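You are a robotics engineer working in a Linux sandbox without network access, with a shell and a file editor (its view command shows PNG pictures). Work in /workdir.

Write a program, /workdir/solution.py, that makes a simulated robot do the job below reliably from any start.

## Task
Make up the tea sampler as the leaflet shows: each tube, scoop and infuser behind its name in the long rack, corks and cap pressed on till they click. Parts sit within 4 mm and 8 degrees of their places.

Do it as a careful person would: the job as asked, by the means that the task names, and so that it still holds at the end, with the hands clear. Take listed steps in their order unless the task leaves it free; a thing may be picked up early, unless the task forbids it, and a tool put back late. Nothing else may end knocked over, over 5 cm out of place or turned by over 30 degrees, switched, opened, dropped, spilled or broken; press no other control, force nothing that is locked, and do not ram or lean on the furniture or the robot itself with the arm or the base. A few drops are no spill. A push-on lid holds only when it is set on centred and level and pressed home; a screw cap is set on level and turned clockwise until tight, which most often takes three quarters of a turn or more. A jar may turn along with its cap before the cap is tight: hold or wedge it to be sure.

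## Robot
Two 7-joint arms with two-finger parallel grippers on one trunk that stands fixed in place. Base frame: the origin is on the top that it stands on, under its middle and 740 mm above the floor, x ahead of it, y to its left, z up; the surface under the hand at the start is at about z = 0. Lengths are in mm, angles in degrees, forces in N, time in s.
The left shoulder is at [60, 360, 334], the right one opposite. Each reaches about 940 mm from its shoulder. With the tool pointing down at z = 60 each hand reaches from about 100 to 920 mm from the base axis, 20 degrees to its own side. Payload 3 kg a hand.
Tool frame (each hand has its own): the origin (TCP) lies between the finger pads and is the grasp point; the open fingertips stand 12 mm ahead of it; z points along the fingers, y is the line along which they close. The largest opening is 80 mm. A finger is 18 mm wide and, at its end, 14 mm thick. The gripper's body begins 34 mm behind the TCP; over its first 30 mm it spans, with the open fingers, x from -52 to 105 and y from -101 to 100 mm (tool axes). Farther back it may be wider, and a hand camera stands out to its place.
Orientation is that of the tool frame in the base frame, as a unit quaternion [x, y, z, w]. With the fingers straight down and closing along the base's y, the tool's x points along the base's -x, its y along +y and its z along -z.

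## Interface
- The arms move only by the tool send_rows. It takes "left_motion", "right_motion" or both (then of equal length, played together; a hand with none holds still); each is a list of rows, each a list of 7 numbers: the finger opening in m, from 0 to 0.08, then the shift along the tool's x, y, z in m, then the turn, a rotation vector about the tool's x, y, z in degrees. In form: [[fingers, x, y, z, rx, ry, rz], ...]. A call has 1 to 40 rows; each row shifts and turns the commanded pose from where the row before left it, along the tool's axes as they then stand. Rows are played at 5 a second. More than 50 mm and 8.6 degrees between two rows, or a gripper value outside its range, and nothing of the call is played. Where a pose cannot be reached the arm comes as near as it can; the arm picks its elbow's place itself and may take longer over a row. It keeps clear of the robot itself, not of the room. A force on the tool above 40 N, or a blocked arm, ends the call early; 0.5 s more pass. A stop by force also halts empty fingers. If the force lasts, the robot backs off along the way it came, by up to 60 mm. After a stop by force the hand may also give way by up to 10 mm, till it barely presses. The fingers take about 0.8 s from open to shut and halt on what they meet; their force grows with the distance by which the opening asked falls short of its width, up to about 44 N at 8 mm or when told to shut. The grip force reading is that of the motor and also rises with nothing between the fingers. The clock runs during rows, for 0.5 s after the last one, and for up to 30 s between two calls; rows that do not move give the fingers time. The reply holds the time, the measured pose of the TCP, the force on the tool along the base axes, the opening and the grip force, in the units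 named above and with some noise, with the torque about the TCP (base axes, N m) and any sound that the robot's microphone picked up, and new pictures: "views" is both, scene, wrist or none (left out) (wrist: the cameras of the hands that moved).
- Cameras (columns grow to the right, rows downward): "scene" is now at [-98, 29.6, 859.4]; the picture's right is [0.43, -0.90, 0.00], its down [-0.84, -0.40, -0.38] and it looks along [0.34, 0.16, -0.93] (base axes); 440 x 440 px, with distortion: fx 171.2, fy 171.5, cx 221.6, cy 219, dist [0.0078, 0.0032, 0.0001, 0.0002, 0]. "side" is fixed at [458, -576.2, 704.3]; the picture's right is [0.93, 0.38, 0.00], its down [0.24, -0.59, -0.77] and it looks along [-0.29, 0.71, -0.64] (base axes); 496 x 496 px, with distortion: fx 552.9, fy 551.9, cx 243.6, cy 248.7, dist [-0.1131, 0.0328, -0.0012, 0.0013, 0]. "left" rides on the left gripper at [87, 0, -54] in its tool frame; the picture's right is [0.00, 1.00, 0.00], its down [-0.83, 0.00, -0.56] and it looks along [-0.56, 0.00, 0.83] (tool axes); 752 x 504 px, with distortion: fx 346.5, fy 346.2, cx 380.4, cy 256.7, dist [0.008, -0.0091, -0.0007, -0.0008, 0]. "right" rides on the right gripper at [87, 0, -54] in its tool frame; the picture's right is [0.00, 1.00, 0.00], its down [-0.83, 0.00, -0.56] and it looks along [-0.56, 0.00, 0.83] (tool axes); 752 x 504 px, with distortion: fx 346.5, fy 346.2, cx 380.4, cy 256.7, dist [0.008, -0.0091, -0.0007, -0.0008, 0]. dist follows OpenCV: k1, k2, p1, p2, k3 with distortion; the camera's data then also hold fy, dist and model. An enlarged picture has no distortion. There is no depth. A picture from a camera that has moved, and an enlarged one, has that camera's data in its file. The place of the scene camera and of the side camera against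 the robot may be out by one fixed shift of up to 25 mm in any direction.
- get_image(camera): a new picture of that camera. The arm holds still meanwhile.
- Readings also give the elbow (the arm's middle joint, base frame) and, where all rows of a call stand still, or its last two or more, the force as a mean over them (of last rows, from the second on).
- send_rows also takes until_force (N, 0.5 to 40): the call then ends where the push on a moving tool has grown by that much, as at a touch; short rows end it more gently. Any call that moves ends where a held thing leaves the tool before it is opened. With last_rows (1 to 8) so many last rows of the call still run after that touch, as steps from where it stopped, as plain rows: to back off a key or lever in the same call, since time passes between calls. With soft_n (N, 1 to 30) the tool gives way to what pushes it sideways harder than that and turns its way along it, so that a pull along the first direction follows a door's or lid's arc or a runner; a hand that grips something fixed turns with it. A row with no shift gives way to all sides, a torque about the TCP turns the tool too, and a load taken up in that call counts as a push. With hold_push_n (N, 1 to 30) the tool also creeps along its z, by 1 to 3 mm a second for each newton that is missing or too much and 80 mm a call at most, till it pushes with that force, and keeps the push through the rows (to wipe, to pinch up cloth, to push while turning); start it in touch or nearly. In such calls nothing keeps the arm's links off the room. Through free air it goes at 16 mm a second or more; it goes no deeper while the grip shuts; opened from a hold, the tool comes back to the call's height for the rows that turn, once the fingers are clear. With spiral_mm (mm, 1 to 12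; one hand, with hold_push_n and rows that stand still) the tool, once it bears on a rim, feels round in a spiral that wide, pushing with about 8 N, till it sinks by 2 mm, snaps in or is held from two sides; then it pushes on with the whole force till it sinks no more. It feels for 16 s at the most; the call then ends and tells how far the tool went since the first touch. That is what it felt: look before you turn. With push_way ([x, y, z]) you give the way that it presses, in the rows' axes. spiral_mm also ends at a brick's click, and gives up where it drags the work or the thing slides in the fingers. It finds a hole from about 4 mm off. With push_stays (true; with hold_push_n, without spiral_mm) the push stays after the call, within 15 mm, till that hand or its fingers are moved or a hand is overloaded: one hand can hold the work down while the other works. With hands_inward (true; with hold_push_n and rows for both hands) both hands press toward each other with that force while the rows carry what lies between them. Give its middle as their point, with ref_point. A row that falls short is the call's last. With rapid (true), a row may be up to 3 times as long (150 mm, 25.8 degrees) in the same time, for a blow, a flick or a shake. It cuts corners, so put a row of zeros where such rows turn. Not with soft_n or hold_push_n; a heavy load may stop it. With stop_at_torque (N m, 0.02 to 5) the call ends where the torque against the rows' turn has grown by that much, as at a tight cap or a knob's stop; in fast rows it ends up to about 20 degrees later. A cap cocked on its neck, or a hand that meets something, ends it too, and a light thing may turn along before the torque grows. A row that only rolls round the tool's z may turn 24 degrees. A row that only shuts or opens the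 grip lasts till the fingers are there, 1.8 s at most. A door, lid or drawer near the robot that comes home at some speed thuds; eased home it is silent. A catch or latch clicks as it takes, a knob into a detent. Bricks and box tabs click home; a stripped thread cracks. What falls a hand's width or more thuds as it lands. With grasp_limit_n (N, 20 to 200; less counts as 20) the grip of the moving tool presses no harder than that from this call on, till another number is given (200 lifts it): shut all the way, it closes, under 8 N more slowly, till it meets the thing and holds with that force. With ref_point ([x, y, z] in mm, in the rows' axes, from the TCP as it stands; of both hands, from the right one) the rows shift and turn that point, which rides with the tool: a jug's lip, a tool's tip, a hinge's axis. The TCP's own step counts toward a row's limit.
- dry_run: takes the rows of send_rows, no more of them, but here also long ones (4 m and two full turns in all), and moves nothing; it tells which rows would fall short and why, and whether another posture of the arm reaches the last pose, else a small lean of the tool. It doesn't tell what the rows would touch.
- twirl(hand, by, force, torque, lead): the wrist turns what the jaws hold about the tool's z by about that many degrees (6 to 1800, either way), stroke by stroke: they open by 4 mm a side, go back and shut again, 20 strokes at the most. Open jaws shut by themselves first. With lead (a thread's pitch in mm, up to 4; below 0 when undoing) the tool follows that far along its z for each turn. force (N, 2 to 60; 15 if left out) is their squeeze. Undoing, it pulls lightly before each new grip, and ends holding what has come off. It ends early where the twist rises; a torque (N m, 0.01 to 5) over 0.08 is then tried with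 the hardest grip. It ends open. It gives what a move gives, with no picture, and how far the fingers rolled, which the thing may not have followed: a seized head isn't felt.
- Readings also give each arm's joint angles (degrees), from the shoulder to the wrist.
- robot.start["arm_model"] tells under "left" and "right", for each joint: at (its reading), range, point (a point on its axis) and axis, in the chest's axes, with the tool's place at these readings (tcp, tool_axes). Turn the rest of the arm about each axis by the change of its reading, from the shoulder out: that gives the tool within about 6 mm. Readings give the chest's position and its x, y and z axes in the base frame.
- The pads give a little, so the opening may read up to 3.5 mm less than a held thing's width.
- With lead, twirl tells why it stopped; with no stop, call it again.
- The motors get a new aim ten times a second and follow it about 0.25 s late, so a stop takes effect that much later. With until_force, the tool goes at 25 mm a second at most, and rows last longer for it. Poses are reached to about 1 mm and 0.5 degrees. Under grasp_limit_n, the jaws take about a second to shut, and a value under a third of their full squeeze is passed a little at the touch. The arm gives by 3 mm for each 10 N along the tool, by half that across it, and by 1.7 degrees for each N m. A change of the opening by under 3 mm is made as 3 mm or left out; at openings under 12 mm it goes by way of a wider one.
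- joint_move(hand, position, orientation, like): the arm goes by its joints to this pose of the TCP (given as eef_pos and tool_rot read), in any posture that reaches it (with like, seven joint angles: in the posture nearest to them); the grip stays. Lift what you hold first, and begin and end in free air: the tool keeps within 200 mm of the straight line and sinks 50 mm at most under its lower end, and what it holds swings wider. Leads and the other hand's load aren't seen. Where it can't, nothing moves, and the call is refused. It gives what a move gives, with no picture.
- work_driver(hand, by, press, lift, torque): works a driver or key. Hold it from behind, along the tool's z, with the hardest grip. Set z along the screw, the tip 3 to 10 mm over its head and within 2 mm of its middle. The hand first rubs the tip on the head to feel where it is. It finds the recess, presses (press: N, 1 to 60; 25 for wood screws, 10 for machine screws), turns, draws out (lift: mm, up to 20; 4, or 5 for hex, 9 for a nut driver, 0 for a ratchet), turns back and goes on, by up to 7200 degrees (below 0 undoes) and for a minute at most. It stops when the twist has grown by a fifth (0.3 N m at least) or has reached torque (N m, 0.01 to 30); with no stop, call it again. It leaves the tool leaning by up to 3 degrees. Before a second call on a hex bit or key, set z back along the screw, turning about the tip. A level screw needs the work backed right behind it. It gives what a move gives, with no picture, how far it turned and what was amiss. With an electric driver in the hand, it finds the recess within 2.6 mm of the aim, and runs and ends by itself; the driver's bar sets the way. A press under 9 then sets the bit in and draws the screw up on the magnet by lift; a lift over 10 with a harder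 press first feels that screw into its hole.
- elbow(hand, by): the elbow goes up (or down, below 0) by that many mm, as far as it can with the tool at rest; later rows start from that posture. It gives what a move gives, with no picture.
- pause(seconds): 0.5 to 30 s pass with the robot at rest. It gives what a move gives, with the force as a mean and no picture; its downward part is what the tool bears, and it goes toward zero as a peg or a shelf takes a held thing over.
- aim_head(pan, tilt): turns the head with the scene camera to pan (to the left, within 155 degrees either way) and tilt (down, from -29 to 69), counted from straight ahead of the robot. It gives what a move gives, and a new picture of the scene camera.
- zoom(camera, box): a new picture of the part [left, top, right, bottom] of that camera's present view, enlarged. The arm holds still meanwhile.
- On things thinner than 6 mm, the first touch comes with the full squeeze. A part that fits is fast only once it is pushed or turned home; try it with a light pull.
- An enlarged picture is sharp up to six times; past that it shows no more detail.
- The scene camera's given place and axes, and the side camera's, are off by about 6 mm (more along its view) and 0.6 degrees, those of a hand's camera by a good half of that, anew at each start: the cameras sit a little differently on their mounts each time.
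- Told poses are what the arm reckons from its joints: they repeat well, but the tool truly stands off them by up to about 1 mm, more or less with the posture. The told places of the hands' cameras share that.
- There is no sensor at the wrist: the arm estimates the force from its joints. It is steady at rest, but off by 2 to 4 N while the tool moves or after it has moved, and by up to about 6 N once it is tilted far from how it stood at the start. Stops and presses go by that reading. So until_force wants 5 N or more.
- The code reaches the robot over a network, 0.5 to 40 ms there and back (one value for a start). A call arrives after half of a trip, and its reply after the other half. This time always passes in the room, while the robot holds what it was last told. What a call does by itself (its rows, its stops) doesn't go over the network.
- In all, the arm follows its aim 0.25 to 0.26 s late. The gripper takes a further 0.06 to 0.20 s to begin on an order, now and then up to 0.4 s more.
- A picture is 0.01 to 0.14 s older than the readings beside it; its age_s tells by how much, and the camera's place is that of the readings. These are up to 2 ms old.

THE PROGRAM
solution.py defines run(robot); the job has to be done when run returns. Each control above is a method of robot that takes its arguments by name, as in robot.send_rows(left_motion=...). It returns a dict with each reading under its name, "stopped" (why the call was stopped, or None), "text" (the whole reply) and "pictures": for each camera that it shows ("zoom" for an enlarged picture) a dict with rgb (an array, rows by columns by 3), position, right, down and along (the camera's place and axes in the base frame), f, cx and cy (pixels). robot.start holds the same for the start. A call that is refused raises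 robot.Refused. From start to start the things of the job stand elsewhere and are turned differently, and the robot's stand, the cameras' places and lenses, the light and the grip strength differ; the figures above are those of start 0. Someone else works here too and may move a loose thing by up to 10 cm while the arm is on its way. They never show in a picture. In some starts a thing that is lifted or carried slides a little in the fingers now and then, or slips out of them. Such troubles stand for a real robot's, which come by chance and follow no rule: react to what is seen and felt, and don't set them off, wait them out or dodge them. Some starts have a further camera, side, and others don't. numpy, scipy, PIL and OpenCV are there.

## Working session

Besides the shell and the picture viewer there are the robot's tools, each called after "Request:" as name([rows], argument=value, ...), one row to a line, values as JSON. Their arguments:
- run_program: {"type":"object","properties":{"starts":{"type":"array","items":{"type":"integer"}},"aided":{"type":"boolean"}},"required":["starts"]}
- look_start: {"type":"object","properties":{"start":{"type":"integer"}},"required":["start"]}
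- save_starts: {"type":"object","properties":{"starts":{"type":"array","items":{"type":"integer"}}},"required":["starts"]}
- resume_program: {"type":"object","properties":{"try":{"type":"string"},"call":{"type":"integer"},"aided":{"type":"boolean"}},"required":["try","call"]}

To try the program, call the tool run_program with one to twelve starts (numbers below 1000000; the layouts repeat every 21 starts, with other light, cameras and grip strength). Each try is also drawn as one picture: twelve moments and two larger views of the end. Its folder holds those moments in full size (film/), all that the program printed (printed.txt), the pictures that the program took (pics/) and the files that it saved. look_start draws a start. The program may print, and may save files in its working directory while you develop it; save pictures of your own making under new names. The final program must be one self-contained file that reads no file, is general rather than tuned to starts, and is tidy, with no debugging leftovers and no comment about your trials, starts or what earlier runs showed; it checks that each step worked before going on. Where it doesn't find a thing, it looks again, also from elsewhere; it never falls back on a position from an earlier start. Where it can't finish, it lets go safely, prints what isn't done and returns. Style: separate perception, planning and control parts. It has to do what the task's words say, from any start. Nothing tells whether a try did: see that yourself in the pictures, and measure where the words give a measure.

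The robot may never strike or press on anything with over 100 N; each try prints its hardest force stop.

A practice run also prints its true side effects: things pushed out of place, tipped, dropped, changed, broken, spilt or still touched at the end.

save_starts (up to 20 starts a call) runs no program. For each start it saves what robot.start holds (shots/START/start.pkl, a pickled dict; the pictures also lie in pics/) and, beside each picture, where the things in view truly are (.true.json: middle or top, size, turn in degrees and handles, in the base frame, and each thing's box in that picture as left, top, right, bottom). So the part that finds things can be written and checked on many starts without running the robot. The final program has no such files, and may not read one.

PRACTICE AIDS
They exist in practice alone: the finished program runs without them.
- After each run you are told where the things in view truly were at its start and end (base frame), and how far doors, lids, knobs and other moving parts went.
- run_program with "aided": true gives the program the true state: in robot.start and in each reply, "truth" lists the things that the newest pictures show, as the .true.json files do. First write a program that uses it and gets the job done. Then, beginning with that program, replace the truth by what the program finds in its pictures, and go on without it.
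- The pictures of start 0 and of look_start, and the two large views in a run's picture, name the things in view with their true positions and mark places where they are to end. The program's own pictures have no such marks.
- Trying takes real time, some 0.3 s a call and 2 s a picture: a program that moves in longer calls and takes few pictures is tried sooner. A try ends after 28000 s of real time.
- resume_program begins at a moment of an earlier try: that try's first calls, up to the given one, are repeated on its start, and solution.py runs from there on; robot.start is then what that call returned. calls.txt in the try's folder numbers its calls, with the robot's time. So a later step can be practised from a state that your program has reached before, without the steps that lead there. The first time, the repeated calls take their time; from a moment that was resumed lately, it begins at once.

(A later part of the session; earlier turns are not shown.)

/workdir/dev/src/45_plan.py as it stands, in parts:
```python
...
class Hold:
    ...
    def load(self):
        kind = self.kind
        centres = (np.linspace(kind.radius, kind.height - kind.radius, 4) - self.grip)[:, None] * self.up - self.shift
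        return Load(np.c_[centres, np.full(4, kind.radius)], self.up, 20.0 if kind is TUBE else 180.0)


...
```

```bash
cd /workdir; grep -v " stopper " runs/034_start219/notes.txt | awk '$1>=480' | cut -c1-200 | head -90; cat runs/034_start219/printed.txt | tail -12 | cut -c1-200
```

```text
480 press 4 [ 0.2  0.7 -0.3] [-0.2  0.3 11.3] None
481 press 6 [-0.1  0.8 -0.3] [ 0.1  0.4 13.1] None
482 press 7 [-0.   0.5 -0.4] [ 0.1  0.5 14.8] None
483 press 9 [ 0.1  0.7 -0.5] [ 0.   0.4 18.6] None
484 press 10 [-0.4  0.8 -0.3] [ 0.3  0.5 20.4] None
485 press 12 [ 0.1  0.6 -1.5] [-0.3  0.9 21.8] snap
487 proud 0.0 True
489 CARRY cork [377.  87.   0.] to marigold ('right', 0, False, (0, 0)) 105.0 -60.0 1.0 1.0 1.0
489 route right 1
491 see cork [0.  0.3 0. ] 0.68
494 see cork [-0.2 -0.8  0.4] 0.83
494 lie 0.72 0 0
498 grip 25.9 [ 0.3 -0.8 -0.6] [-0.49  0.45  0.46] 32.8
500 route right 2
506 see marigold [-0.1  0.1  0.1] 0.91
508 feel (0.0, 0.0) [-0.6  0.1 -0.1] [0.4 1.7 0.6]
509 press 5 [ 0.1  0.7 -0.6] [-0.1  0.5 11.6] None
510 press 6 [-0.   0.6 -0.7] [ 0.1  0.5 13.9] None
511 press 8 [ 0.1  0.7 -0.7] [ 0.3  0.1 16.2] None
512 press 9 [ 0.3  0.5 -0.9] [ 0.1  0.8 20.1] None
513 press 11 [ 0.4  0.4 -2.1] [-0.6  0.3 19.7] snap
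515 proud 0.0 True
517 CARRY cork [45. 78.  0.] to cornflower ('right', 30, False, (0, 0)) -144.0 -66.0 0.69 1.0 1.0
517 route right 2
520 see cork [0.2 0.2 0. ] 0.97
523 see cork [0.4 0.1 0.2] 0.82
523 lie 0.34 0 0
527 grip 25.9 [ 0.   0.2 -0.8] [0.59 0.35 0.94] 33.0
529 route right 2
535 see cornflower [ 0.1  0.4 -0.3] 0.93
537 feel (0.0, 0.0) [ 0.3 -0.1 -0.5] [-1.  -0.5  1.8]
538 press 5 [ 0.6  0.2 -1.2] [-1.6 -1.8 14.5] None
539 press 6 [ 0.7  0.2 -1.3] [-1.7 -2.  17. ] None
540 press 8 [ 0.3  0.2 -1.4] [-1.2 -1.6 19.1] None
541 press 9 [ 0.1  0.2 -2.3] [-1.5 -2.9 22.7] snap
543 proud 0.0 True
545 CARRY cork [445. -59.   0.] to rosehip ('right', 0, False, (0, 0)) 87.0 -60.0 1.0 1.0 1.0
545 route right 2
548 see cork [-0.3  0.2  0.1] 0.81
551 see cork [ 0.1 -0.1  0.2] 0.91
551 lie 0.88 0 0
555 grip 25.9 [ 0.2 -0.3 -0.2] [0.33 0.06 1.17] 33.6
557 route right 1
562 see rosehip [ 0.6 -0.9  0.1] 0.87
564 feel (0.0, 0.0) [-0.1  0.3  0.3] [-0.7  1.2  0.1]
565 press 4 [ 0.3  0.9 -0.2] [-0.9  0.9  9.9] None
566 press 6 [ 0.2  1.1 -1.1] [-1.2  0.9 13. ] None
567 press 7 [ 0.5  0.7 -1.2] [-1.6  1.1 16.8] None
568 press 9 [-0.   0.2 -1. ] [-0.9  1.3 19.3] None
569 press 10 [-0.3  0.8 -1.1] [-1.   0.3 23.6] None
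570 press 12 [-0.   0.4 -1.1] [-1.4  0.4 25.8] None
576 press 4 [-0.   1.3  0.2] [-1.3  0.1 12.5] None
577 press 6 [0.2 0.9 0.1] [-1.3  0.2 14.8] None
578 press 7 [0.1 0.8 0. ] [-1.4  0.2 19.3] None
579 press 9 [-0.2  0.4 -0.8] [-1.3 -0.3 19.9] snap
580 proud -0.6 True
582 SETBACK ('cork', 'cinnamon') no cork found that can be brought to its place
582 route right 2
584 route left 2
587 route left 1
589 route left 1
591 route left 2
593 route right 1
595 route right 1
597 route right 1
599 again 18 [([191.0, -1.0, 13.0], 0)]
599 route right 2
601 route left 2
604 route left 1
606 route left 1
608 route left 2
610 route right 2
613 route right 1
615 route right 1
617 again 18 [([191.0, -1.0, 13.0], 0)]
617 route right 1
618 route left 2
621 route left 3
625 route left 1
627 route left 1
628 route right 3
632 route right 1
634 route right 2
637 again 18 [([191.0, -1.0, 13.0], 0)]
637 route right 2
639 route left 2
642 route left 3
646 route left 1
648 route left 1
649 route right 6
Trying again at 524 s: stopped in row 5 (right hand): the held thing left the tool; the commanded pose is now the measured one
Trying again at 977 s: no cork found that can be brought to its place
Trying again at 1160 s: no cork found that can be brought to its place
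Trying again at 1372 s: no cork found that can be brought to its place
Trying again at 1590 s: no cork found that can be brought to its place
Trying again at 1801 s: no cork found that can be brought to its place
Stopped: no cork found that can be brought to its place
Not done: cork to the cinnamon hole; scoop to the scoop hole; infuser to the infuser hole; cap to the infuser hole
```

View /workdir/runs/034_start219/film.png

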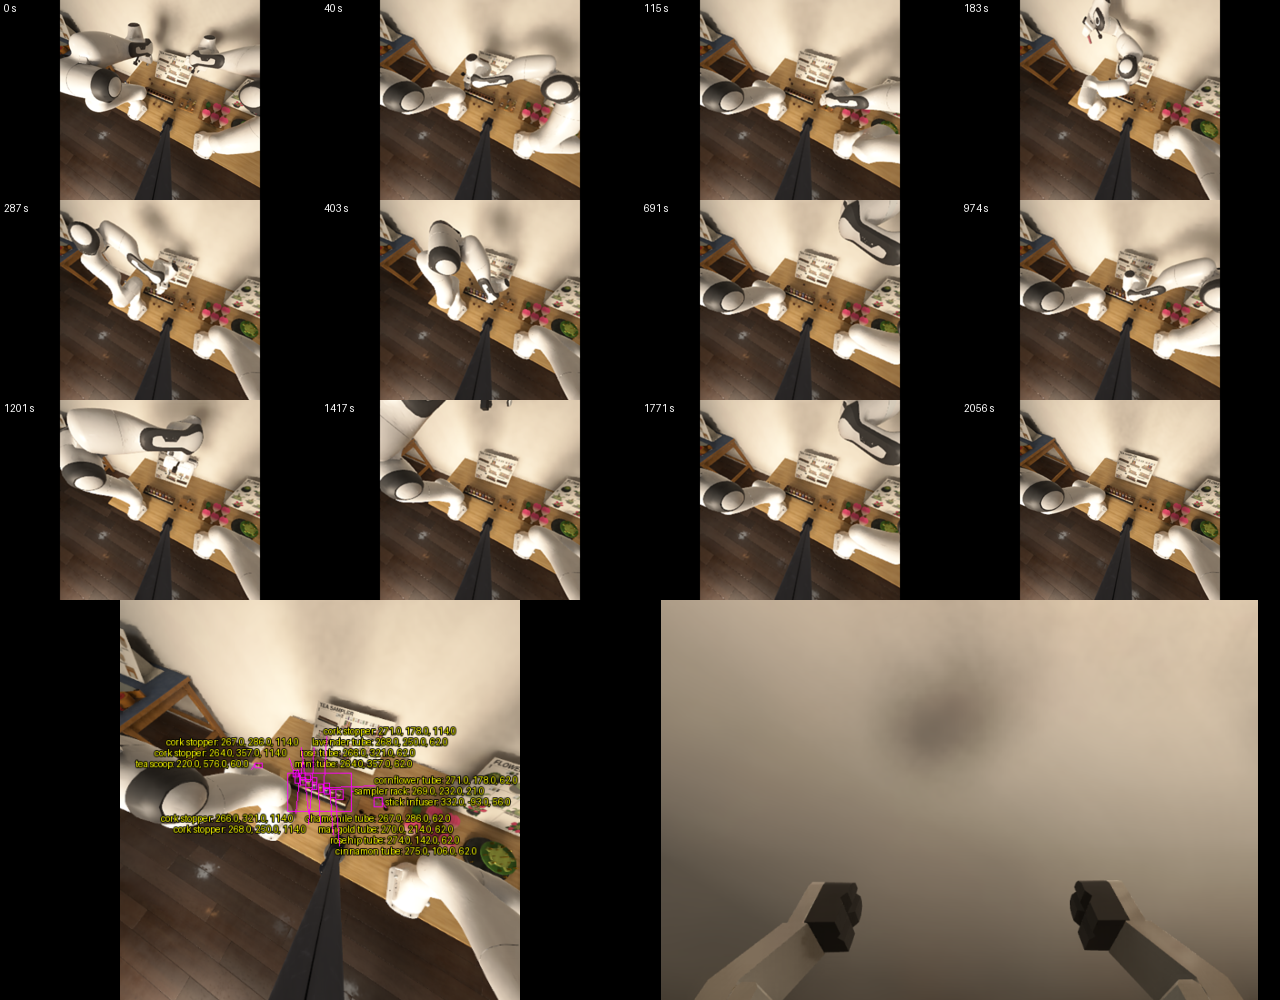

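```bash
cd /workdir; grep -v " stopper " runs/034_start219/notes.txt | grep -n "SETBACK\|CARRY\|again" | cut -c1-260 | head -34; grep -n "left the tool" runs/034_start219/calls.txt | cut -c1-200; sed -n 1,3p runs/034_start219/calls.txt | cut -c1-200
```

```text
20:38 CARRY mint [264. -98.   6.] to mint ('right', 15, False, (0, 0)) -135.0 -15.0 0.97 1.0 1.0
31:68 CARRY rose [153. 516.   6.] to rose ('left', 45, False, (0, 0)) -168.0 -66.0 0.55 1.0 0.5
43:104 CARRY chamomile [ 336. -151.    6.] to chamomile ('right', 0, False, (0, 0)) -15.0 -129.0 0.88 1.0 1.0
54:131 CARRY lavender [150. 632.   6.] to lavender ('left', 30, False, (0, 0)) -135.0 -63.0 0.65 1.0 1.0
65:158 CARRY marigold [ 268. -155.    6.] to marigold ('right', 15, False, (0, 0)) -165.0 -60.0 0.77 1.0 1.0
76:184 CARRY cornflower [218. 633.   6.] to cornflower ('left', 15, False, (0, 0)) -135.0 -60.0 0.59 1.0 1.0
87:211 CARRY rosehip [151. 574.   6.] to rosehip ('left', 30, False, (0, 0)) -102.0 -75.0 0.75 1.0 1.0
97:236 CARRY cinnamon [260. -40.   6.] to cinnamon ('right', 0, False, (0, 0)) 45.0 -120.0 0.9 1.0 1.0
108:262 CARRY cork [416. 436.   0.] to mint ('left', -35, False, (0, 0)) -60.0 -135.0 0.62 1.0 1.0
122:294 CARRY cork [373. 380.   0.] to rose ('right', 15, False, (0, 0)) 63.0 -90.0 0.9 1.0 1.0
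131:312 SETBACK ('cork', 'rose') stopped in row 5 (right hand): the held thing left the tool; the commanded pose is now the measured one
140:329 again 18 [([445.0, -59.0, 14.0], 0), ([422.0, 240.0, 14.0], 0), ([377.0, 87.0, 14.0], 0), ([147.0, 164.0, 14.0], 0), ([149.0, 228.0, 14.0], 0), ([191.0, -1.0, 13.0], 0), ([45.0, 78.0, 14.0], 0)]
149:347 again 18 [([422.0, 240.0, 14.0], 0), ([445.0, -59.0, 14.0], 0), ([377.0, 87.0, 14.0], 0), ([147.0, 164.0, 14.0], 0), ([149.0, 228.0, 14.0], 0), ([191.0, -1.0, 13.0], 0), ([45.0, 78.0, 14.0], 0)]
158:367 again 18 [([445.0, -59.0, 14.0], 0), ([422.0, 240.0, 14.0], 0), ([377.0, 87.0, 14.0], 0), ([147.0, 164.0, 14.0], 0), ([149.0, 228.0, 14.0], 0), ([191.0, -1.0, 13.0], 0), ([45.0, 78.0, 14.0], 0)]
167:389 again 18 [([445.0, -59.0, 14.0], 0), ([147.0, 164.0, 14.0], 0), ([422.0, 240.0, 14.0], 0), ([377.0, 87.0, 14.0], 0), ([149.0, 228.0, 14.0], 0), ([191.0, -1.0, 13.0], 0), ([45.0, 78.0, 14.0], 0)]
168:389 CARRY cork [149. 228.   0.] to rose ('right', 15, False, (0, 0)) 87.0 -90.0 0.6 1.0 1.0
184:419 CARRY cork [422. 240.   0.] to chamomile ('right', 0, False, (0, 0)) 60.0 -90.0 1.0 1.0 1.0
208:459 CARRY cork [147. 164.   0.] to lavender ('right', 0, False, (0, 0)) 120.0 -75.0 0.7 1.0 1.0
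224:489 CARRY cork [377.  87.   0.] to marigold ('right', 0, False, (0, 0)) 105.0 -60.0 1.0 1.0 1.0
239:517 CARRY cork [45. 78.  0.] to cornflower ('right', 30, False, (0, 0)) -144.0 -66.0 0.69 1.0 1.0
253:545 CARRY cork [445. -59.   0.] to rosehip ('right', 0, False, (0, 0)) 87.0 -60.0 1.0 1.0 1.0
273:582 SETBACK ('cork', 'cinnamon') no cork found that can be brought to its place
282:599 again 18 [([191.0, -1.0, 13.0], 0)]
291:617 again 18 [([191.0, -1.0, 13.0], 0)]
300:637 again 18 [([191.0, -1.0, 13.0], 0)]
309:660 again 18 [([191.0, -1.0, 13.0], 0)]
310:660 SETBACK ('cork', 'cinnamon') no cork found that can be brought to its place
319:677 again 18 [([191.0, -1.0, 13.0], 0)]
328:695 again 18 [([191.0, -1.0, 13.0], 0)]
337:715 again 18 [([191.0, -1.0, 13.0], 0)]
346:737 again 18 [([191.0, -1.0, 13.0], 0)]
347:737 SETBACK ('cork', 'cinnamon') no cork found that can be brought to its place
356:754 again 18 [([191.0, -1.0, 13.0], 0)]
365:772 again 18 [([191.0, -1.0, 13.0], 0)]
1 0.9 s send_rows
2 2.3 s send_rows
3 3.6 s joint_move
```

```bash
cd /workdir; cat dev/calls.py; cat dev/crop.py; cat dev/src/25_scene.py
```

```text
import pickle,sys,numpy as np
log=pickle.load(open(sys.argv[1]+'/log.pkl','rb')); np.set_printoptions(suppress=True,linewidth=200)
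base=set(l.split(':')[0] for l in log[0][2]['text'].split('\n'))
for i in range(int(sys.argv[2]),min(int(sys.argv[3])+1,len(log))):
    n,k,r,t=log[i]
    if 'refused' in r: print(i,n,r['refused']); continue
    if 'time_s' not in r: print(i,n,r['text'][-150:].replace('\n',' ')); continue
    h=k.get('hand') or ('left' if 'left_motion' in k else 'right'); m=np.array(k.get(h+'_motion',[[0]*7]))
    extra=[l for l in r['text'].split('\n') if l.split(':')[0] not in base and 'mean force' not in l and 'joints allow' not in l and 'picture' not in l]
    print(i,h[0],n[:4],len(m),'t',r['time_s'],r[h+'_eef_pos'],'F',r[h+'_ft_force'],'w',r[h+'_width'],r[h+'_finger_force'],[e[:70] for e in extra] or '')
import sys; sys.path.insert(0,'dev')
from data import *
G={}; exec(src(),G); G['note']=lambda *a:None
run=sys.argv[1]; pt=np.array(list(map(float,sys.argv[2].split(',')))); half=int(sys.argv[3]); calls=list(map(int,sys.argv[4:]))
vs=view_at(G,run,*calls); ims=[draw(v,[pt[None]],pt,half,380) for v in vs]
while len(ims)%4 and len(ims)>4: ims.append(ims[0]*0)
cv2.imwrite('/tmp/crop.png',np.vstack([np.hstack(ims[i:i+4]) for i in range(0,len(ims),4)]))
# ======================================================================== perception: what is known of the scene

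@dataclass(eq=False)
class Kind:
    """A kind of part. Heights count from its foot."""
    height: float
    radius: float
    opaque: float  # it hides what is behind it up to this height
    grip: float  # where the TCP takes it
    outline: callable
    channel: str  # where in a picture its outline stands out
    plug: float = 0.0  # how deep it goes into what it stoppers
    stuffs: tuple = ()  # what a stopper's head and plug are made of
    lies: tuple = (90,)  # its tilts when it lies: on its side, or tipped onto its plug


TUBE = Kind(100.0, 13.0, BAND_HIGH, 90.0, band_outline, "white")
SCOOP = Kind(108.0, 13.5, 108.0, 89.0, scoop_outline, "light")
KINDS = {**{tea: TUBE for tea in TEAS}, "scoop": SCOOP,
         "infuser": Kind(100.0, 9.0, 100.0, 90.0, infuser_outline, "grey"),
         "cork": Kind(27.0, 13.5, 27.0, 24.0, stopper_outline(CORK_HEAD, CORK_PLUG, False), "yellow", 11.0,
                      ("stained wood", "bare cork"), (90, 75)),
         "cap": Kind(26.0, 10.5, 26.0, 20.0, stopper_outline(CAP_HEAD, CAP_PLUG, True), "warmth", 9.0,
                     ("rubber", "rubber"))}
ROBOT_BLOCKS = (
    [Block(np.array([60.0, y, 65]), (0, 0, 65), radius=62) for y in (-360, 360)]
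    + [Block(np.array([60.0, y, 0]), (0, 0, 10), radius=78) for y in (-360, 360)]
    + [Block(np.array([-25.0, y, 20]), (40, 60, 40), radius=32) for y in (-360, 360)]
    + [Block(np.array([0.0, 0, 0]), (0, 0, 40), radius=52), Block(np.array([-15.0, 0, 85]), (82, 26, 10), radius=6),
       Block(np.array([-60.0, 0, 475]), (12, 8, 385), turn_by([0, -8.5, 0]), 10),
       Block(np.array([-110.0, 0, 860]), (0, 0, 0), radius=90)])
# The robot keeps its hands out of a wide zone round the foot of each arm.
ZONES = {hand: [Can(np.array([65.5, 354.0 * side]), -50, 144, 87.5, coat) for side, coat in ((own, 12.5), (-own, 18))]
         for hand, own in zip(HANDS, (1, -1))}
BEHIND_MAST = Block(np.array([-560.0, 0, 500]), (500, 1, 800))  # no arm reaches round the back of the mast
TOP = Block(np.array([300.0, 0, -100]), (900, 1500, 100))
WALL = Block(np.array([880.0, 0, 0]), (200, 1500, 1500))
LOW_AIR = Block(np.array([300.0, 0, 0]), (900, 1500, 130))  # all that stands on the table, but for the leaflets
ANY_LEAFLET = Block(np.array([680.0, 0, 0]), (200, 1500, 270))


@dataclass(eq=False)
class Place:
    """Where a part is, or is to go: in or over a hole of the rack, in a stand, or on the table."""
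    foot: np.ndarray
    yaw: float = 0.0  # where the scoop's mouth faces, or where a lying part's top points
    hole: str = None
    depth: float = 0.0  # how far under a rim the foot is
    tilt: int = 0  # about 90 if it lies, 180 if it stands on its head

    @property
    def lying(self):
        return 0 < self.tilt < 180

    @property
    def axes(self):
        return turn_z(self.yaw) @ turn_by([0, self.tilt, 0])

    def points_like(self, other):
        return self.axes[:, 2] @ other.axes[:, 2] > 0.9

    def swung(self, swing, position, axes):
        """A pose that goes along with a part as it swings in its hole: it leans about x and y, and spins about z."""
        turn, pivot = turn_by([swing[0], swing[1], 0]) @ turn_z(swing[2]), self.foot + 0.6 * self.depth * UP
        return pivot + turn @ (position - pivot), turn @ axes


def on_table(kind, spot, tilt=0, yaw=0.0):
    """The place of a part that rests on the table with its middle over this spot."""
    place = Place(None, yaw, tilt=tilt)
    place.foot = at_height(spot, kind.radius if place.lying else kind.height / 2) - kind.height / 2 * place.axes[:, 2]
    return place


@dataclass(eq=False)
class Part:
    name: str
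    place: Place
    flaw: str = None  # what is amiss with it though it is in its place

    @property
    def kind(self):
        return KINDS[self.name]

    @property
    def middle(self):
        return self.place.foot + self.place.axes[:, 2] * self.kind.height / 2

    def body(self, height):
        foot, axes, radius = self.place.foot, self.place.axes, self.kind.radius + 0.5
        if self.place.tilt:
            return Block(foot + axes[:, 2] * height / 2, (radius, radius, height / 2), axes)
        return Can(foot, foot[2], foot[2] + height, radius)


class Scene:
    def __init__(self):
        self.rack, self.ground, self.parts = None, None, []
        self.stands, self.leaflets = [], [ANY_LEAFLET]
        self.barred = []  # (hand, tcp, axes) that the robot would not go to
        self.drawn = set()  # the numbers of the stands that have been drawn back

    def seat(self, hole, stopper=None):
        """The place in this hole of the rack or, for a stopper, on what stands in it."""
        rim, depth = (RACK_FLOOR + 100, KINDS[stopper].plug) if stopper else (RACK_TOP, RACK_TOP - RACK_FLOOR)
        foot = turn_z(self.rack[2]) @ [HOLES[hole][0], 0, 0] + at_height(self.rack, rim - depth)
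        return Place(foot, self.rack[2] - 90, hole, depth)

    def at(self, hole, stopper=False):
        """The part that stands in this hole, or the stopper on it, or None."""
        return next((part for part in self.parts if part.place.hole == hole and bool(part.kind.plug) == stopper), None)

    def named(self, name):
        return [part for part in self.parts if part.name == name]

    def missing(self):
        """The names of the parts that are yet to be found."""
        return [name for name in KINDS if len(self.named(name)) < (len(TEAS) if name == "cork" else 1)]

    def move_rack(self, pose):
        """Takes the rack, and what stands in it, to be at this pose."""
        turn = turn_z(pose[2] - self.rack[2])
        for part in self.parts:
            if part.place.hole:
                part.place.foot = turn @ (part.place.foot - at_height(self.rack, 0)) + at_height(pose, 0)
                part.place.yaw += pose[2] - self.rack[2]
        self.rack = np.array(pose)

    def stand_of(self, tool):
        return int(np.argmin([stand.distance(tool.place.foot) for stand in self.stands]))

    def draw_stand(self, tool, shift):
        """Takes this tool, and the stand that it is in, to be shifted."""
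        number = self.stand_of(tool)
        self.drawn.add(number)
        self.stands[number].centre = self.stands[number].centre + shift
        tool.place = replace(tool.place, foot=tool.place.foot + shift)
        self.ground.update([], self.stands)

    def furniture(self):
        """All that is not a part, the table's top first."""
        centre, axes = at_height(self.rack, 0), turn_z(self.rack[2])
        return [TOP, WALL, Block(centre, (182, 24, RACK_TOP), axes), Block(centre, (188, 45, 6), axes),
                *self.stands, *self.leaflets]

    def solids(self, without=None):
        """What a hand must not run into, but for the robot itself."""
        return self.furniture() + [part.body(part.kind.height) for part in self.parts if part is not without]

    def screens(self, without=None):
        """What may hide a thing from a camera."""
        parts = [part.body(part.kind.opaque) for part in self.parts if part is not without]
        return self.furniture()[1:] + ROBOT_BLOCKS + parts

    def airspace(self):
        """What a travelling arm keeps clear of."""
        return [LOW_AIR, WALL, *self.leaflets]


def locate(views, kind, place, screens, reach):
    """Where a part near `place` is in the views, and the share of its outline that shows there.

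    `reach` is how many mm from `place` its edges are sought.
    """
    def placed(values):
        return replace(place, foot=values[:3], yaw=values[3])

    def outline(values, view):
        return seen_from(view, kind.outline, values[:3], placed(values).axes)

    guess = np.array([*place.foot, place.yaw])
    seen = {view: in_sight(view.position, outline(guess, view).points, screens) for view in views}
    views = [view for view in views if seen[view].any()]
    if not views:
        return place, 0.0
    reaches = np.maximum(np.array([reach, 0.9]) * views[-1].scale(place.foot + kind.grip * UP), [3.0, 2.0])
    fit = fit_outline(views, lambda values, view: outline(values, view).where(seen[view]), guess,
                      [4.0, 4.0, 0.7, 15.0 if place.lying else 1.0], np.geomspace(*reaches, 4), kind.channel)
    return placed(fit.values), fit.support


def attitude(views, kind, place):
    """How a part has swung in its hole against this place, and the share of its outline that shows so.

    In the wide hole of a stand it can lean far over. Further values take up how far shading shifts the edges,
    and how far each view is out.
    """
    def outline(values, view):
        edge = seen_from(view, kind.outline, *place.swung(values[:3], place.foot, place.axes))
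        wobble = values[4:].reshape(-1, 3)[views.index(view)] if len(values) > 4 else 0
        return replace(edge, points=edge.points + values[3] * edge.lighter + wobble)

    leans = [np.zeros(3)] + ([] if place.hole else [*ring(7.0, 0, 6), *ring(13.0, 0, 12), *ring(18.0, 0, 16)])
    spins = (0, -25, 25, -50, 50) if kind is SCOOP else (0,)
    spread, wobbles = [3, 3, 15, 0.5], 3 * len(views)
    fits = [fit_outline(views, outline, [*lean[:2], spin, 0], spread, (12, 8, 5, 3, 2, 2), kind.channel)
            for lean in leans for spin in spins]
    best = max(fits, key=lambda fit: fit.support - norm(fit.values[:3]) / 1000)
    best = fit_outline(views, outline, np.pad(best.values, (0, wobbles)), spread + [0.6] * wobbles, (3, 2, 2),
                       kind.channel)
    return best.values[:3], best.support


def locate_rack(views, scene, hole, screens):
    """The rack's pose by the rims of this empty hole and those near it, and the share of them that shows there."""
    near = [name for name in HOLES if name == hole or not scene.at(name) and abs(HOLES[name][0] - HOLES[hole][0]) < 80]
    rims = Outline.join([holes_outline([hole], 40), holes_outline(near)])
    rims.points[:, 0] -= HOLES[hole][0]
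    guess = np.array([*scene.seat(hole).foot[:2], 0.0, scene.rack[2]])

    def outline(values):
        return rims.placed(values[:3], turn_z(values[3]))

    seen = {view: in_sight(view.position, outline(guess).points, screens) for view in views}
    fit = fit_outline(views, lambda values, view: outline(values).where(seen[view]), guess,
                      [3, 3, 0.7, 0.2], (7, 4, 2, 2))
    yaw = fit.values[3]
    return np.r_[fit.values[:2] - turn_z(yaw)[:2, 0] * HOLES[hole][0], yaw], fit.support


def read_stands(views, scene):
    """Enters the stands, their tubes and their tools into the scene."""
    stands = find_stands(views)
    places = [stand_places(*stand) for stand in stands]
    scene.stands = [Block(at_height((feet[1] + feet[4]) / 2, 0), (57, 82, STAND_TOP), turn_z(pose[2]))
                    for (pose, _), feet in zip(stands, places)]
    teas = name_teas(views, [foot for feet in places for foot in feet[:4]])
    scene.parts = [Part(tea, Place(foot, depth=STAND_TOP - STAND_FLOOR)) for tea, foot in teas.items()]
    if len(stands) == 2:
        tools = [Place(feet[4], pose[2] + 180, depth=STAND_TOP - STAND_FLOOR)
                 for (pose, _), feet in zip(stands, places)]
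        tools.sort(key=lambda place: tint_at(views, place.foot + 100 * UP, 6) @ [-1, 1])  # wood first, then steel
        scene.parts += [Part(name, place) for name, place in zip(TOOLS, tools)]


def head_and_plug(kind, place, eye):
    """Where on a plan about a stopper at this place its head shows from the eye, and where its plug."""
    plan = np.pad(grid_of(0.75 * PATCH, 2.0), ((0, 0), (0, 0), (0, 1)), constant_values=PATCH_HEIGHT)
    heights = np.arange(0.75, kind.height + 1, 1.5)
    way = (eye - PATCH_HEIGHT * UP) / (eye[2] - PATCH_HEIGHT)
    rays = (plan[:, :, None] + (heights - PATCH_HEIGHT)[:, None] * way - place.foot) @ place.axes
    out, along = np.hypot(rays[..., 0], rays[..., 1]), rays[..., 2]
    head = (heights * ((out < kind.radius) & (along > kind.plug) & (along < kind.height))).max(-1)
    plug = (heights * ((out < kind.radius - 3) & (along > 0) & (along < kind.plug + 1))).max(-1)
    return (head > plug).astype(np.float32), (plug > head).astype(np.float32)


def likenesses(views, kind, spot, screens):
    """For each way a stopper can rest, the place near the spot that fits the colours best, and how well (up to 1)."""
    places = [on_table(kind, (0, 0), *rest) for rest in [(0, 0), (180, 0)] + [(90, yaw) for yaw in range(0, 360, 20)]]
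    grid, middle = grid_of(PATCH, 2.0), at_height(spot, PATCH_HEIGHT)
    fit, area = np.zeros((len(places),) + grid.shape[:2]), 1e-6
    for view in views:
        shades, shown = shades_around(view, spot)
        if shown[16:25, 16:25].all() and in_sight(view.position, middle[None] + 7 * UP, screens)[0]:
            signs = [resemblance(shades, stuff) * shown for stuff in kind.stuffs]
            masks = [head_and_plug(kind, place, view.position - at_height(spot, 0)) for place in places]
            weight = view.scale(middle) * (view.position[2] - PATCH_HEIGHT) / norm(view.position - middle)
            for row, pair in zip(fit, masks):
                row += weight * sum(cv2.filter2D(sign, -1, mask) for sign, mask in zip(signs, pair))
            area += weight * np.sum(masks) / len(places)
    fit = np.where(norm(grid) < 13, fit / area, -1).reshape(len(places), -1)
    return [(on_table(kind, spot[:2] + grid.reshape(-1, 2)[row.argmax()], place.tilt, place.yaw), row.max())
            for place, row in zip(places, fit)]


def settle_stopper(views, kind, spot, screens, expected=None):
    """How a stopper near this spot rests on the table, and the share of its outline that shows so (0: no stopper)."""
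    guesses = [(place, likeness + 0.12 * bool(expected and place.points_like(expected)))
               for place, likeness in likenesses(views, kind, spot, screens)]
    best = max(likeness for _, likeness in guesses)
    if best < 0.2:
        return guesses[0][0], 0.0
    found = [(*locate(views, kind, place, screens, 4.0), likeness)
             for place, likeness in guesses if likeness > best - 0.18]
    place, support, _ = max(found, key=lambda entry: entry[1] + entry[2])

    def resting(place, tilt):
        return on_table(kind, place.foot + kind.height / 2 * place.axes[:, 2], tilt, place.yaw)

    if place.lying:
        usual = expected.tilt if expected and expected.lying else 90
        place, support = max((locate(views, kind, resting(place, tilt), screens, 2.5) for tilt in kind.lies),
                             key=lambda entry: entry[1] + 0.06 * (entry[0].tilt == usual))
    return resting(place, place.tilt), support


def read_stoppers(views, scene):
    """Enters the corks and the cap on the table into the scene, in place of those known before."""
    scene.parts = [part for part in scene.parts if part.place.hole or not part.kind.plug]

    def room(spot):
        return least_distance(at_height(spot, 8)[None], scene.solids()[1:] + ROBOT_BLOCKS)

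    for spot, mark in find_blobs(views):
        names = [name for name in ("cork", "cap") if name in scene.missing()]
        if names and room(spot) > 3:
            readings = [(name, *settle_stopper(views, KINDS[name], spot, scene.screens())) for name in names]
            name, place, support = max(readings, key=lambda entry: entry[2])
            note("stopper", name, spot.round(), place.tilt, round(mark, 2), round(support, 2))
            if support > max(1.08 - mark, 0.55) and room(Part(name, place).middle) > 5:
                scene.parts.append(Part(name, place))
    scene.ground.update(views, scene.solids()[2:] + ROBOT_BLOCKS)
```

```bash
cd /workdir; python - <<'E'
import pickle
log=pickle.load(open('runs/034_start219/log.pkl','rb'))
for i,(n,k,r,t) in enumerate(log):
    if r.get('stopped') and 'left the tool' in r['stopped']: print(i, r['time_s']); j=i
E
sed -n 122,140p <(grep -v " stopper " runs/034_start219/notes.txt) | cut -c1-200
```

```text
312 523.5
294 CARRY cork [373. 380.   0.] to rose ('right', 15, False, (0, 0)) 63.0 -90.0 0.9 1.0 1.0
294 route left 2
296 route right 6
303 see cork [-0.2 -0.2  0. ] 0.86
306 see cork [-0.5 -0.7  0.4] 0.86
306 lie 0.84 0 0
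310 grip 25.9 [ 0.2 -0.5 -0.1] [-1.03 -0.37  0.27] 33.0
312 STOPPED send_rows stopped in row 5 (right hand): the held thing left the tool; the commanded pose is now the measured one
312 HEARD thud
312 SETBACK ('cork', 'rose') stopped in row 5 (right hand): the held thing left the tool; the commanded pose is now the measured one
312 route right 2
314 route left 2
317 route left 1
319 route left 1
321 route left 2
323 route right 1
325 route right 1
327 route right 1
329 again 18 [([445.0, -59.0, 14.0], 0), ([422.0, 240.0, 14.0], 0), ([377.0, 87.0, 14.0], 0), ([147.0, 164.0, 14.0], 0), ([149.0, 228.0, 14.0], 0), ([191.0, -1.0, 13.0], 0), ([45.0, 78.0, 14.0], 0)]
```

```bash
cd /workdir; python dev/calls.py runs/034_start219 303 335 | cut -c1-200; grep " stopper " runs/034_start219/notes.txt | awk '$1==329' | head -24
```

```text
303 r send 2 t 513.7 [373.1, 380.1, 175.9] F [-0.6, 0.5, 1.6] w 37.2 0.1 
304 dry_run every row is in reach
305 r send 5 t 515.3 [372.7, 380.2, 76.6] F [-0.2, -0.2, 1.1] w 37.2 0.2 
306 r send 2 t 516.2 [372.8, 379.9, 76.3] F [-0.2, -0.3, 0.9] w 37.2 0.0 
307 r send 2 t 517.4 [372.3, 378.6, 58.5] F [-0.8, 0.6, 1.3] w 37.2 0.1 
308 dry_run every row is in reach
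309 r send 7 t 519.3 [372.2, 378.5, 25.9] F [-0.9, -0.1, 0.5] w 37.2 0.0 
310 r send 2 t 520.6 [372.2, 378.5, 25.8] F [-1.0, -0.5, 0.2] w 25.9 33.0 
311 r send 4 t 521.9 [371.9, 378.5, 76.5] F [-0.4, 0.5, 0.6] w 25.9 33.1 
312 r send 5 t 523.5 [372.8, 378.9, 175.8] F [-0.5, 0.6, 1.3] w 0.0 23.7 ['heard: thud', 'stopped in row 5 (right hand): the held thing left the tool; the comma']
313 r join 1 t 525.7 [609.4, 12.4, 716.2] F [-1.4, -1.3, -0.1] w 0.0 23.6 
314 r join 1 t 528.5 [271.2, -359.5, 1009.5] F [-1.6, -2.5, -0.9] w 0.0 23.6 
315 l join 1 t 530.0 [401.4, 530.3, 693.5] F [-0.2, 0.4, 0.5] w 37.9 0.1 
316 l join 1 t 531.4 [284.1, 599.7, 408.5] F [0.1, 0.3, 2.4] w 37.9 0.0 
317 l send 2 t 532.9 [284.2, 599.6, 409.0] F [0.6, 0.3, 2.0] w 79.4 0.1 
318 l join 1 t 534.4 [284.2, 350.4, 408.8] F [0.7, 0.9, -1.9] w 79.4 0.0 
319 l send 2 t 535.3 [284.2, 350.4, 408.8] F [0.7, 0.5, -2.0] w 79.4 0.1 
320 l join 1 t 536.7 [283.8, 99.3, 408.6] F [0.2, 0.6, -1.8] w 79.4 0.0 
321 l send 2 t 537.6 [284.1, 99.7, 408.8] F [0.0, 0.6, -2.1] w 79.4 0.1 
322 l join 1 t 539.1 [413.0, 189.7, 697.8] F [2.7, 1.6, -0.9] w 79.4 0.1 
323 l join 1 t 540.5 [270.0, 360.1, 1009.1] F [0.6, 0.9, -1.4] w 79.4 0.3 
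324 r join 1 t 543.7 [284.6, -400.6, 408.6] F [0.3, 0.2, 1.3] w 0.0 24.1 
325 r send 2 t 545.4 [284.5, -400.6, 408.5] F [0.3, 0.2, 1.2] w 79.7 0.1 
326 r join 1 t 546.8 [284.5, -179.0, 409.4] F [0.2, -0.1, 1.6] w 79.7 0.0 
327 r send 2 t 547.7 [284.9, -179.9, 408.5] F [0.4, 0.3, 1.3] w 79.7 0.0 
328 r join 1 t 549.4 [284.7, 40.4, 408.7] F [-0.8, 0.5, 0.9] w 79.7 0.0 
329 r send 2 t 550.3 [284.5, 40.3, 409.0] F [-1.1, 0.3, 1.0] w 79.7 0.0 
330 r join 1 t 567.1 [424.9, -84.3, 698.4] F [-1.6, 0.2, -0.3] w 79.7 0.1 
331 r join 1 t 569.3 [271.6, -359.6, 1008.1] F [-1.1, -1.6, -1.0] w 79.7 0.0 
332 l join 1 t 571.2 [334.2, 447.6, 702.1] F [0.9, 1.2, -0.6] w 79.4 0.0 
333 l join 1 t 573.0 [245.2, 451.4, 378.6] F [1.3, 0.7, 0.6] w 79.4 0.0 
334 l send 2 t 573.9 [245.2, 451.4, 378.6] F [1.2, 0.7, 0.5] w 79.4 0.1 
335 l join 1 t 575.5 [245.3, 201.5, 378.7] F [0.8, 2.2, -0.7] w 79.4 0.1 
329 stopper cork [445. -59.] 0 0.76 0.95
329 stopper cork [424. 241.] 0 0.76 0.95
329 stopper cork [379.  88.] 0 0.74 0.88
329 stopper cork [148. 163.] 0 0.72 0.97
329 stopper cork [148. 226.] 0 0.69 0.99
329 stopper cap [190.  -2.] 0 0.66 0.96
329 stopper cork [46. 76.] 0 0.56 1.0
329 stopper cork [ 232. -260.] 0 0.44 0.5
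329 stopper cork [ 232. -488.] 90 0.44 0.55
329 stopper cork [274. 445.] 0 0.35 0.0
329 stopper cork [ 67. 271.] 0 0.34 0.0
329 stopper cork [340. 505.] 0 0.33 0.0
329 stopper cork [ 232. -617.] 0 0.32 0.0
329 stopper cork [ 334. -530.] 0 0.32 0.0
329 stopper cork [  67. -272.] 0 0.32 0.0
329 stopper cork [ 265. -578.] 0 0.32 0.0
329 stopper cork [328. 397.] 180 0.31 0.43
329 stopper cork [ 157. -368.] 0 0.3 0.0
329 stopper cork [ 295. -569.] 0 0.29 0.0
329 stopper cork [ 229. -341.] 90 0.29 0.41
329 stopper cork [ 70. 442.] 90 0.29 0.55
329 stopper cork [  61. -446.] 90 0.29 0.69
329 stopper cork [ 229. -425.] 0 0.29 0.23
```

```bash
cd /workdir; python dev/crop.py runs/034_start219 328,397,14 110 317 319 321 334 336 338 ; ls runs/034_start219/pics | sed -n 1,5p; ls runs/034_start219/pics | wc -l
```

```text
000_left.json
000_left.png
000_right.json
000_right.png
000_scene.json
446
```

View /tmp/crop.png

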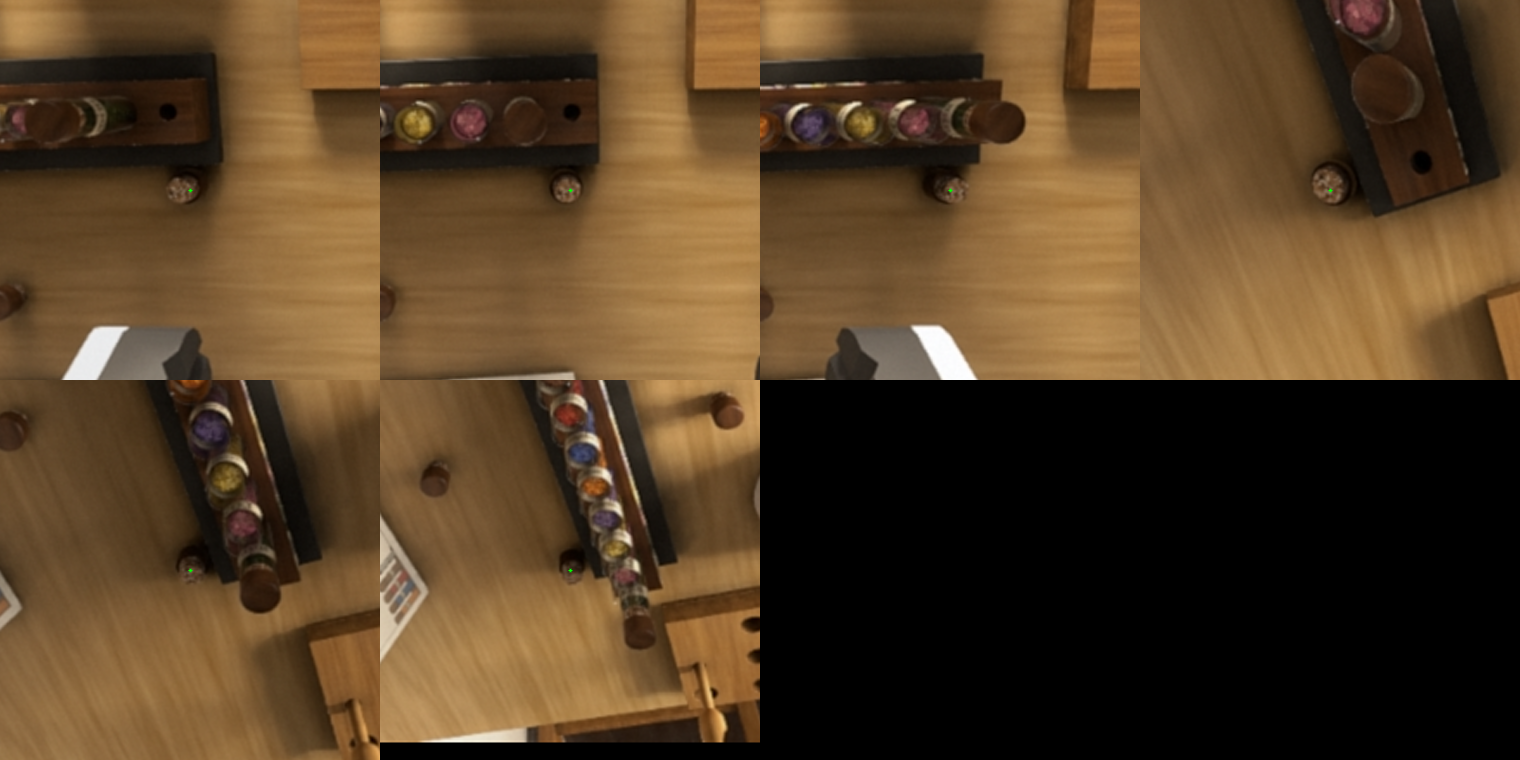

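```bash
cd /workdir; cat dev/src/20_find.py | sed -n 95,223p
```

```text
        guesses.append((score.max(), *grid.reshape(-1, 2)[score.argmax()], yaw))
    _, x, y, yaw = max(guesses)
    rims = holes_outline(HOLES)
    fits = [fit_outline(views, lambda pose, view: rims.placed(at_height(pose, 0), turn_z(pose[2])),
                        [x + shift * np.cos(np.radians(yaw)), y + shift * np.sin(np.radians(yaw)), way],
                        [6, 6, 2], (6, 4, 3, 3)) for way in (yaw, yaw + 180) for shift in (-36, 0, 36)]
    best = max(fits, key=lambda fit: fit.support)
    return best.values if best.support > 0.2 else None


def probe(view, spots, pattern):
    """Colours at a pattern of points (towards the camera, aside, up) about each spot, and where all are shown."""
    towards = view.position[:2] - spots
    towards /= np.maximum(norm(towards), 1e-6)[:, None]
    xy = spots[:, None] + pattern[:, :1] * towards[:, None] + pattern[:, 1:2] * (towards[:, None, ::-1] * [-1, 1])
    colours, shown = view.colours(np.concatenate([xy, np.broadcast_to(pattern[:, 2:], xy.shape[:2] + (1,))], -1))
    return colours, shown.all(1)


def fan(radius, z, angles):
    """Pattern points on a level circle; angle 0 is towards the camera."""
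    angles = np.radians(angles)
    return np.stack([radius * np.cos(angles), radius * np.sin(angles), np.full(len(angles), float(z))], 1)


def score_map(views, grid, height, rate, share):
    """For each spot the mean of its best marks `rate(view, spots)`, from this share of the views that show it."""
    spots = grid.reshape(-1, 2)
    marks = np.full((len(views), len(spots)), np.nan)
    for row, view in zip(marks, views):
        seen = np.flatnonzero(view.plan(grid, height)[1])
        for batch in batches(seen, 4000):
            row[batch] = rate(view, spots[batch])
    used = np.maximum(np.ceil(share * np.isfinite(marks).sum(0)), 2)
    ranked = -np.sort(-np.nan_to_num(marks).clip(0), 0)
    return ((ranked * (np.arange(len(views))[:, None] < used)).sum(0) / used).reshape(grid.shape[:2])


def rate_blob(view, spots):
    """Marks for something of a stopper's size, standing or lying, whose tint is not the table's."""
    inside = np.concatenate([fan(3, 14, [0, 120, 240]), fan(7.5, 14, np.arange(0, 360, 40))])
    colours, shown = probe(view, spots, np.concatenate([inside, fan(25, 14, np.arange(0, 360, 30))]))
    within, around = np.split(np.minimum(norm(tint(colours) - view.wood) / 0.14, 1), [len(inside)], 1)
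    return np.where(shown, within.mean(1) - around.mean(1), np.nan)


def rate_band(view, spots):
    """Marks for the white band of a tube in a stand: paler than what is below, above and beside it."""
    z = STAND_FLOOR + (BAND_LOW + BAND_HIGH) / 2
    pattern = [fan(BAND_RADIUS, z + up, np.arange(-60, 61, 20)) for up in (0, -16, 17)] + [fan(21, z, [-75, 75])]
    colours, shown = probe(view, spots, np.concatenate(pattern))
    band, below, above, beside = np.split(colours.min(2), [7, 14, 21], 1)
    marks = np.sort((band - np.maximum(below, above)) / (band + 40), 1)[:, 1:].clip(-0.2, 0.5).mean(1)
    marks *= (5 * np.median(band / (colours[:, :7].max(2) + 10), 1) - 1.25).clip(0, 1)
    level = np.median(band, 1)
    marks = np.minimum(marks, (level - beside.max(1)) / (level + 40) + 0.15)
    return np.where(shown & (norm(view.position[:2] - spots) > 0.2 * (view.position[2] - z)), marks, np.nan)


def stand_places(pose, side):
    """The feet of a stand's four tubes and of its tool; `side` is where the back tube stands."""
    places = np.array([[0, -58, 0], [0, 0, 0], [0, 58, 0], [68, 58 * side, 0], [68, 0, 0]], float)
    return places @ turn_z(pose[2]).T + at_height(pose, STAND_FLOOR)


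def find_stands(views, pitch=2.5):
    """The two stands, by the bands of their tubes: for each its pose and side, as `stand_places` takes them."""
    grid = grid_of(TABLE, pitch)
    marks = np.sqrt(ndimage.maximum_filter(score_map(views, grid, STAND_FLOOR + BAND_HIGH, rate_band, 0.6), 3))
    best, how = np.zeros(marks.shape), np.zeros(marks.shape + (2,))
    for side in (1, -1):
        for yaw in np.arange(-180.0, 180, 2):
            shifts = np.round(stand_places([0, 0, yaw], side)[:4, :2] / pitch).astype(int)
            score = np.mean([np.roll(marks, -shift, (0, 1)) for shift in shifts], 0) ** 2
            how[score > best] = yaw, side
            best = np.maximum(best, score)
    stands = []
    for cell in peaks(best, grid, 0.12, 150)[:2]:
        yaw, side = how[cell]

        def bands(pose, view, side=side):
            feet = stand_places(pose, side)[:4]
            return Outline.join([seen_from(view, band_outline, foot, np.eye(3)) for foot in feet])

        stands.append((fit_outline(views, bands, [*grid[cell], yaw], [4, 4, 3], (4, 3, 2, 2), "white").values, side))
    return stands


def tint_at(views, centre, radius):
    """The tint, against the table's, of a level disc, in the views that look down on it most steeply."""
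    disc = np.concatenate([ring(radius * share, 0, 12) for share in (0.35, 0.7, 1.0)]) + centre
    tints = []
    for view in sorted(views, key=lambda view: norm((view.position - centre)[:2])):
        colours, shown = view.colours(disc)
        if shown.all():
            tints.append(tint(np.median(colours, 0)) - view.wood)
    return np.mean(tints[:2], 0) if tints else np.full(2, 9.0)


def name_teas(views, feet):
    """Which tea each tube holds: {tea: foot}. A tube whose colour fits none is left out."""
    seen = np.array([tint_at(views, foot + 71 * UP, 6) for foot in feet]).reshape(-1, 2)
    misfit = norm(seen[:, None] - np.array([TEA_TINTS[tea] for tea in TEAS]))
    return {TEAS[j]: feet[i] for i, j in zip(*linear_sum_assignment(misfit ** 2)) if misfit[i, j] < 0.25}


def find_blobs(views):
    """Spots on the table where stoppers may be, each with its mark, the clearest first."""
    grid = grid_of(TABLE, 3.0)
    score = ndimage.gaussian_filter(score_map(views, grid, 14, rate_blob, 0.7), 1.0)
    return [(grid[cell], score[cell]) for cell in peaks(score, grid, 0.28, 18)]


def shades_around(view, spot):
    """Brightness and tint on the PATCH about this spot, against the table's there; and where they are shown."""
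    table, shown = view.colours(ring(32, 0) + at_height(spot, 0))
    table = np.median(table[np.argsort(norm(tint(table) - view.wood) + ~shown)[:12]], 0)
    colours, shown = view.plan(grid_of(PATCH + spot[:2], 1.0), PATCH_HEIGHT)
    colours, shown = ndimage.gaussian_filter(colours, (1.2, 1.2, 0))[::2, ::2], shown[::2, ::2]
    return np.dstack([np.log((colours[..., 1] + 8) / (table[1] + 8)), tint(colours) - tint(table)]), shown


def resemblance(shades, stuff):
    """1 where the shades are like this stuff's, -1 where they are like the table's, 0 where they are like neither."""
    table, own = (np.minimum(norm((shades - mean) / spread) ** 2 / 12, 1)
                  for mean, spread in (SHADES["table"], SHADES[stuff]))
    return (table - own).astype(np.float32)
```

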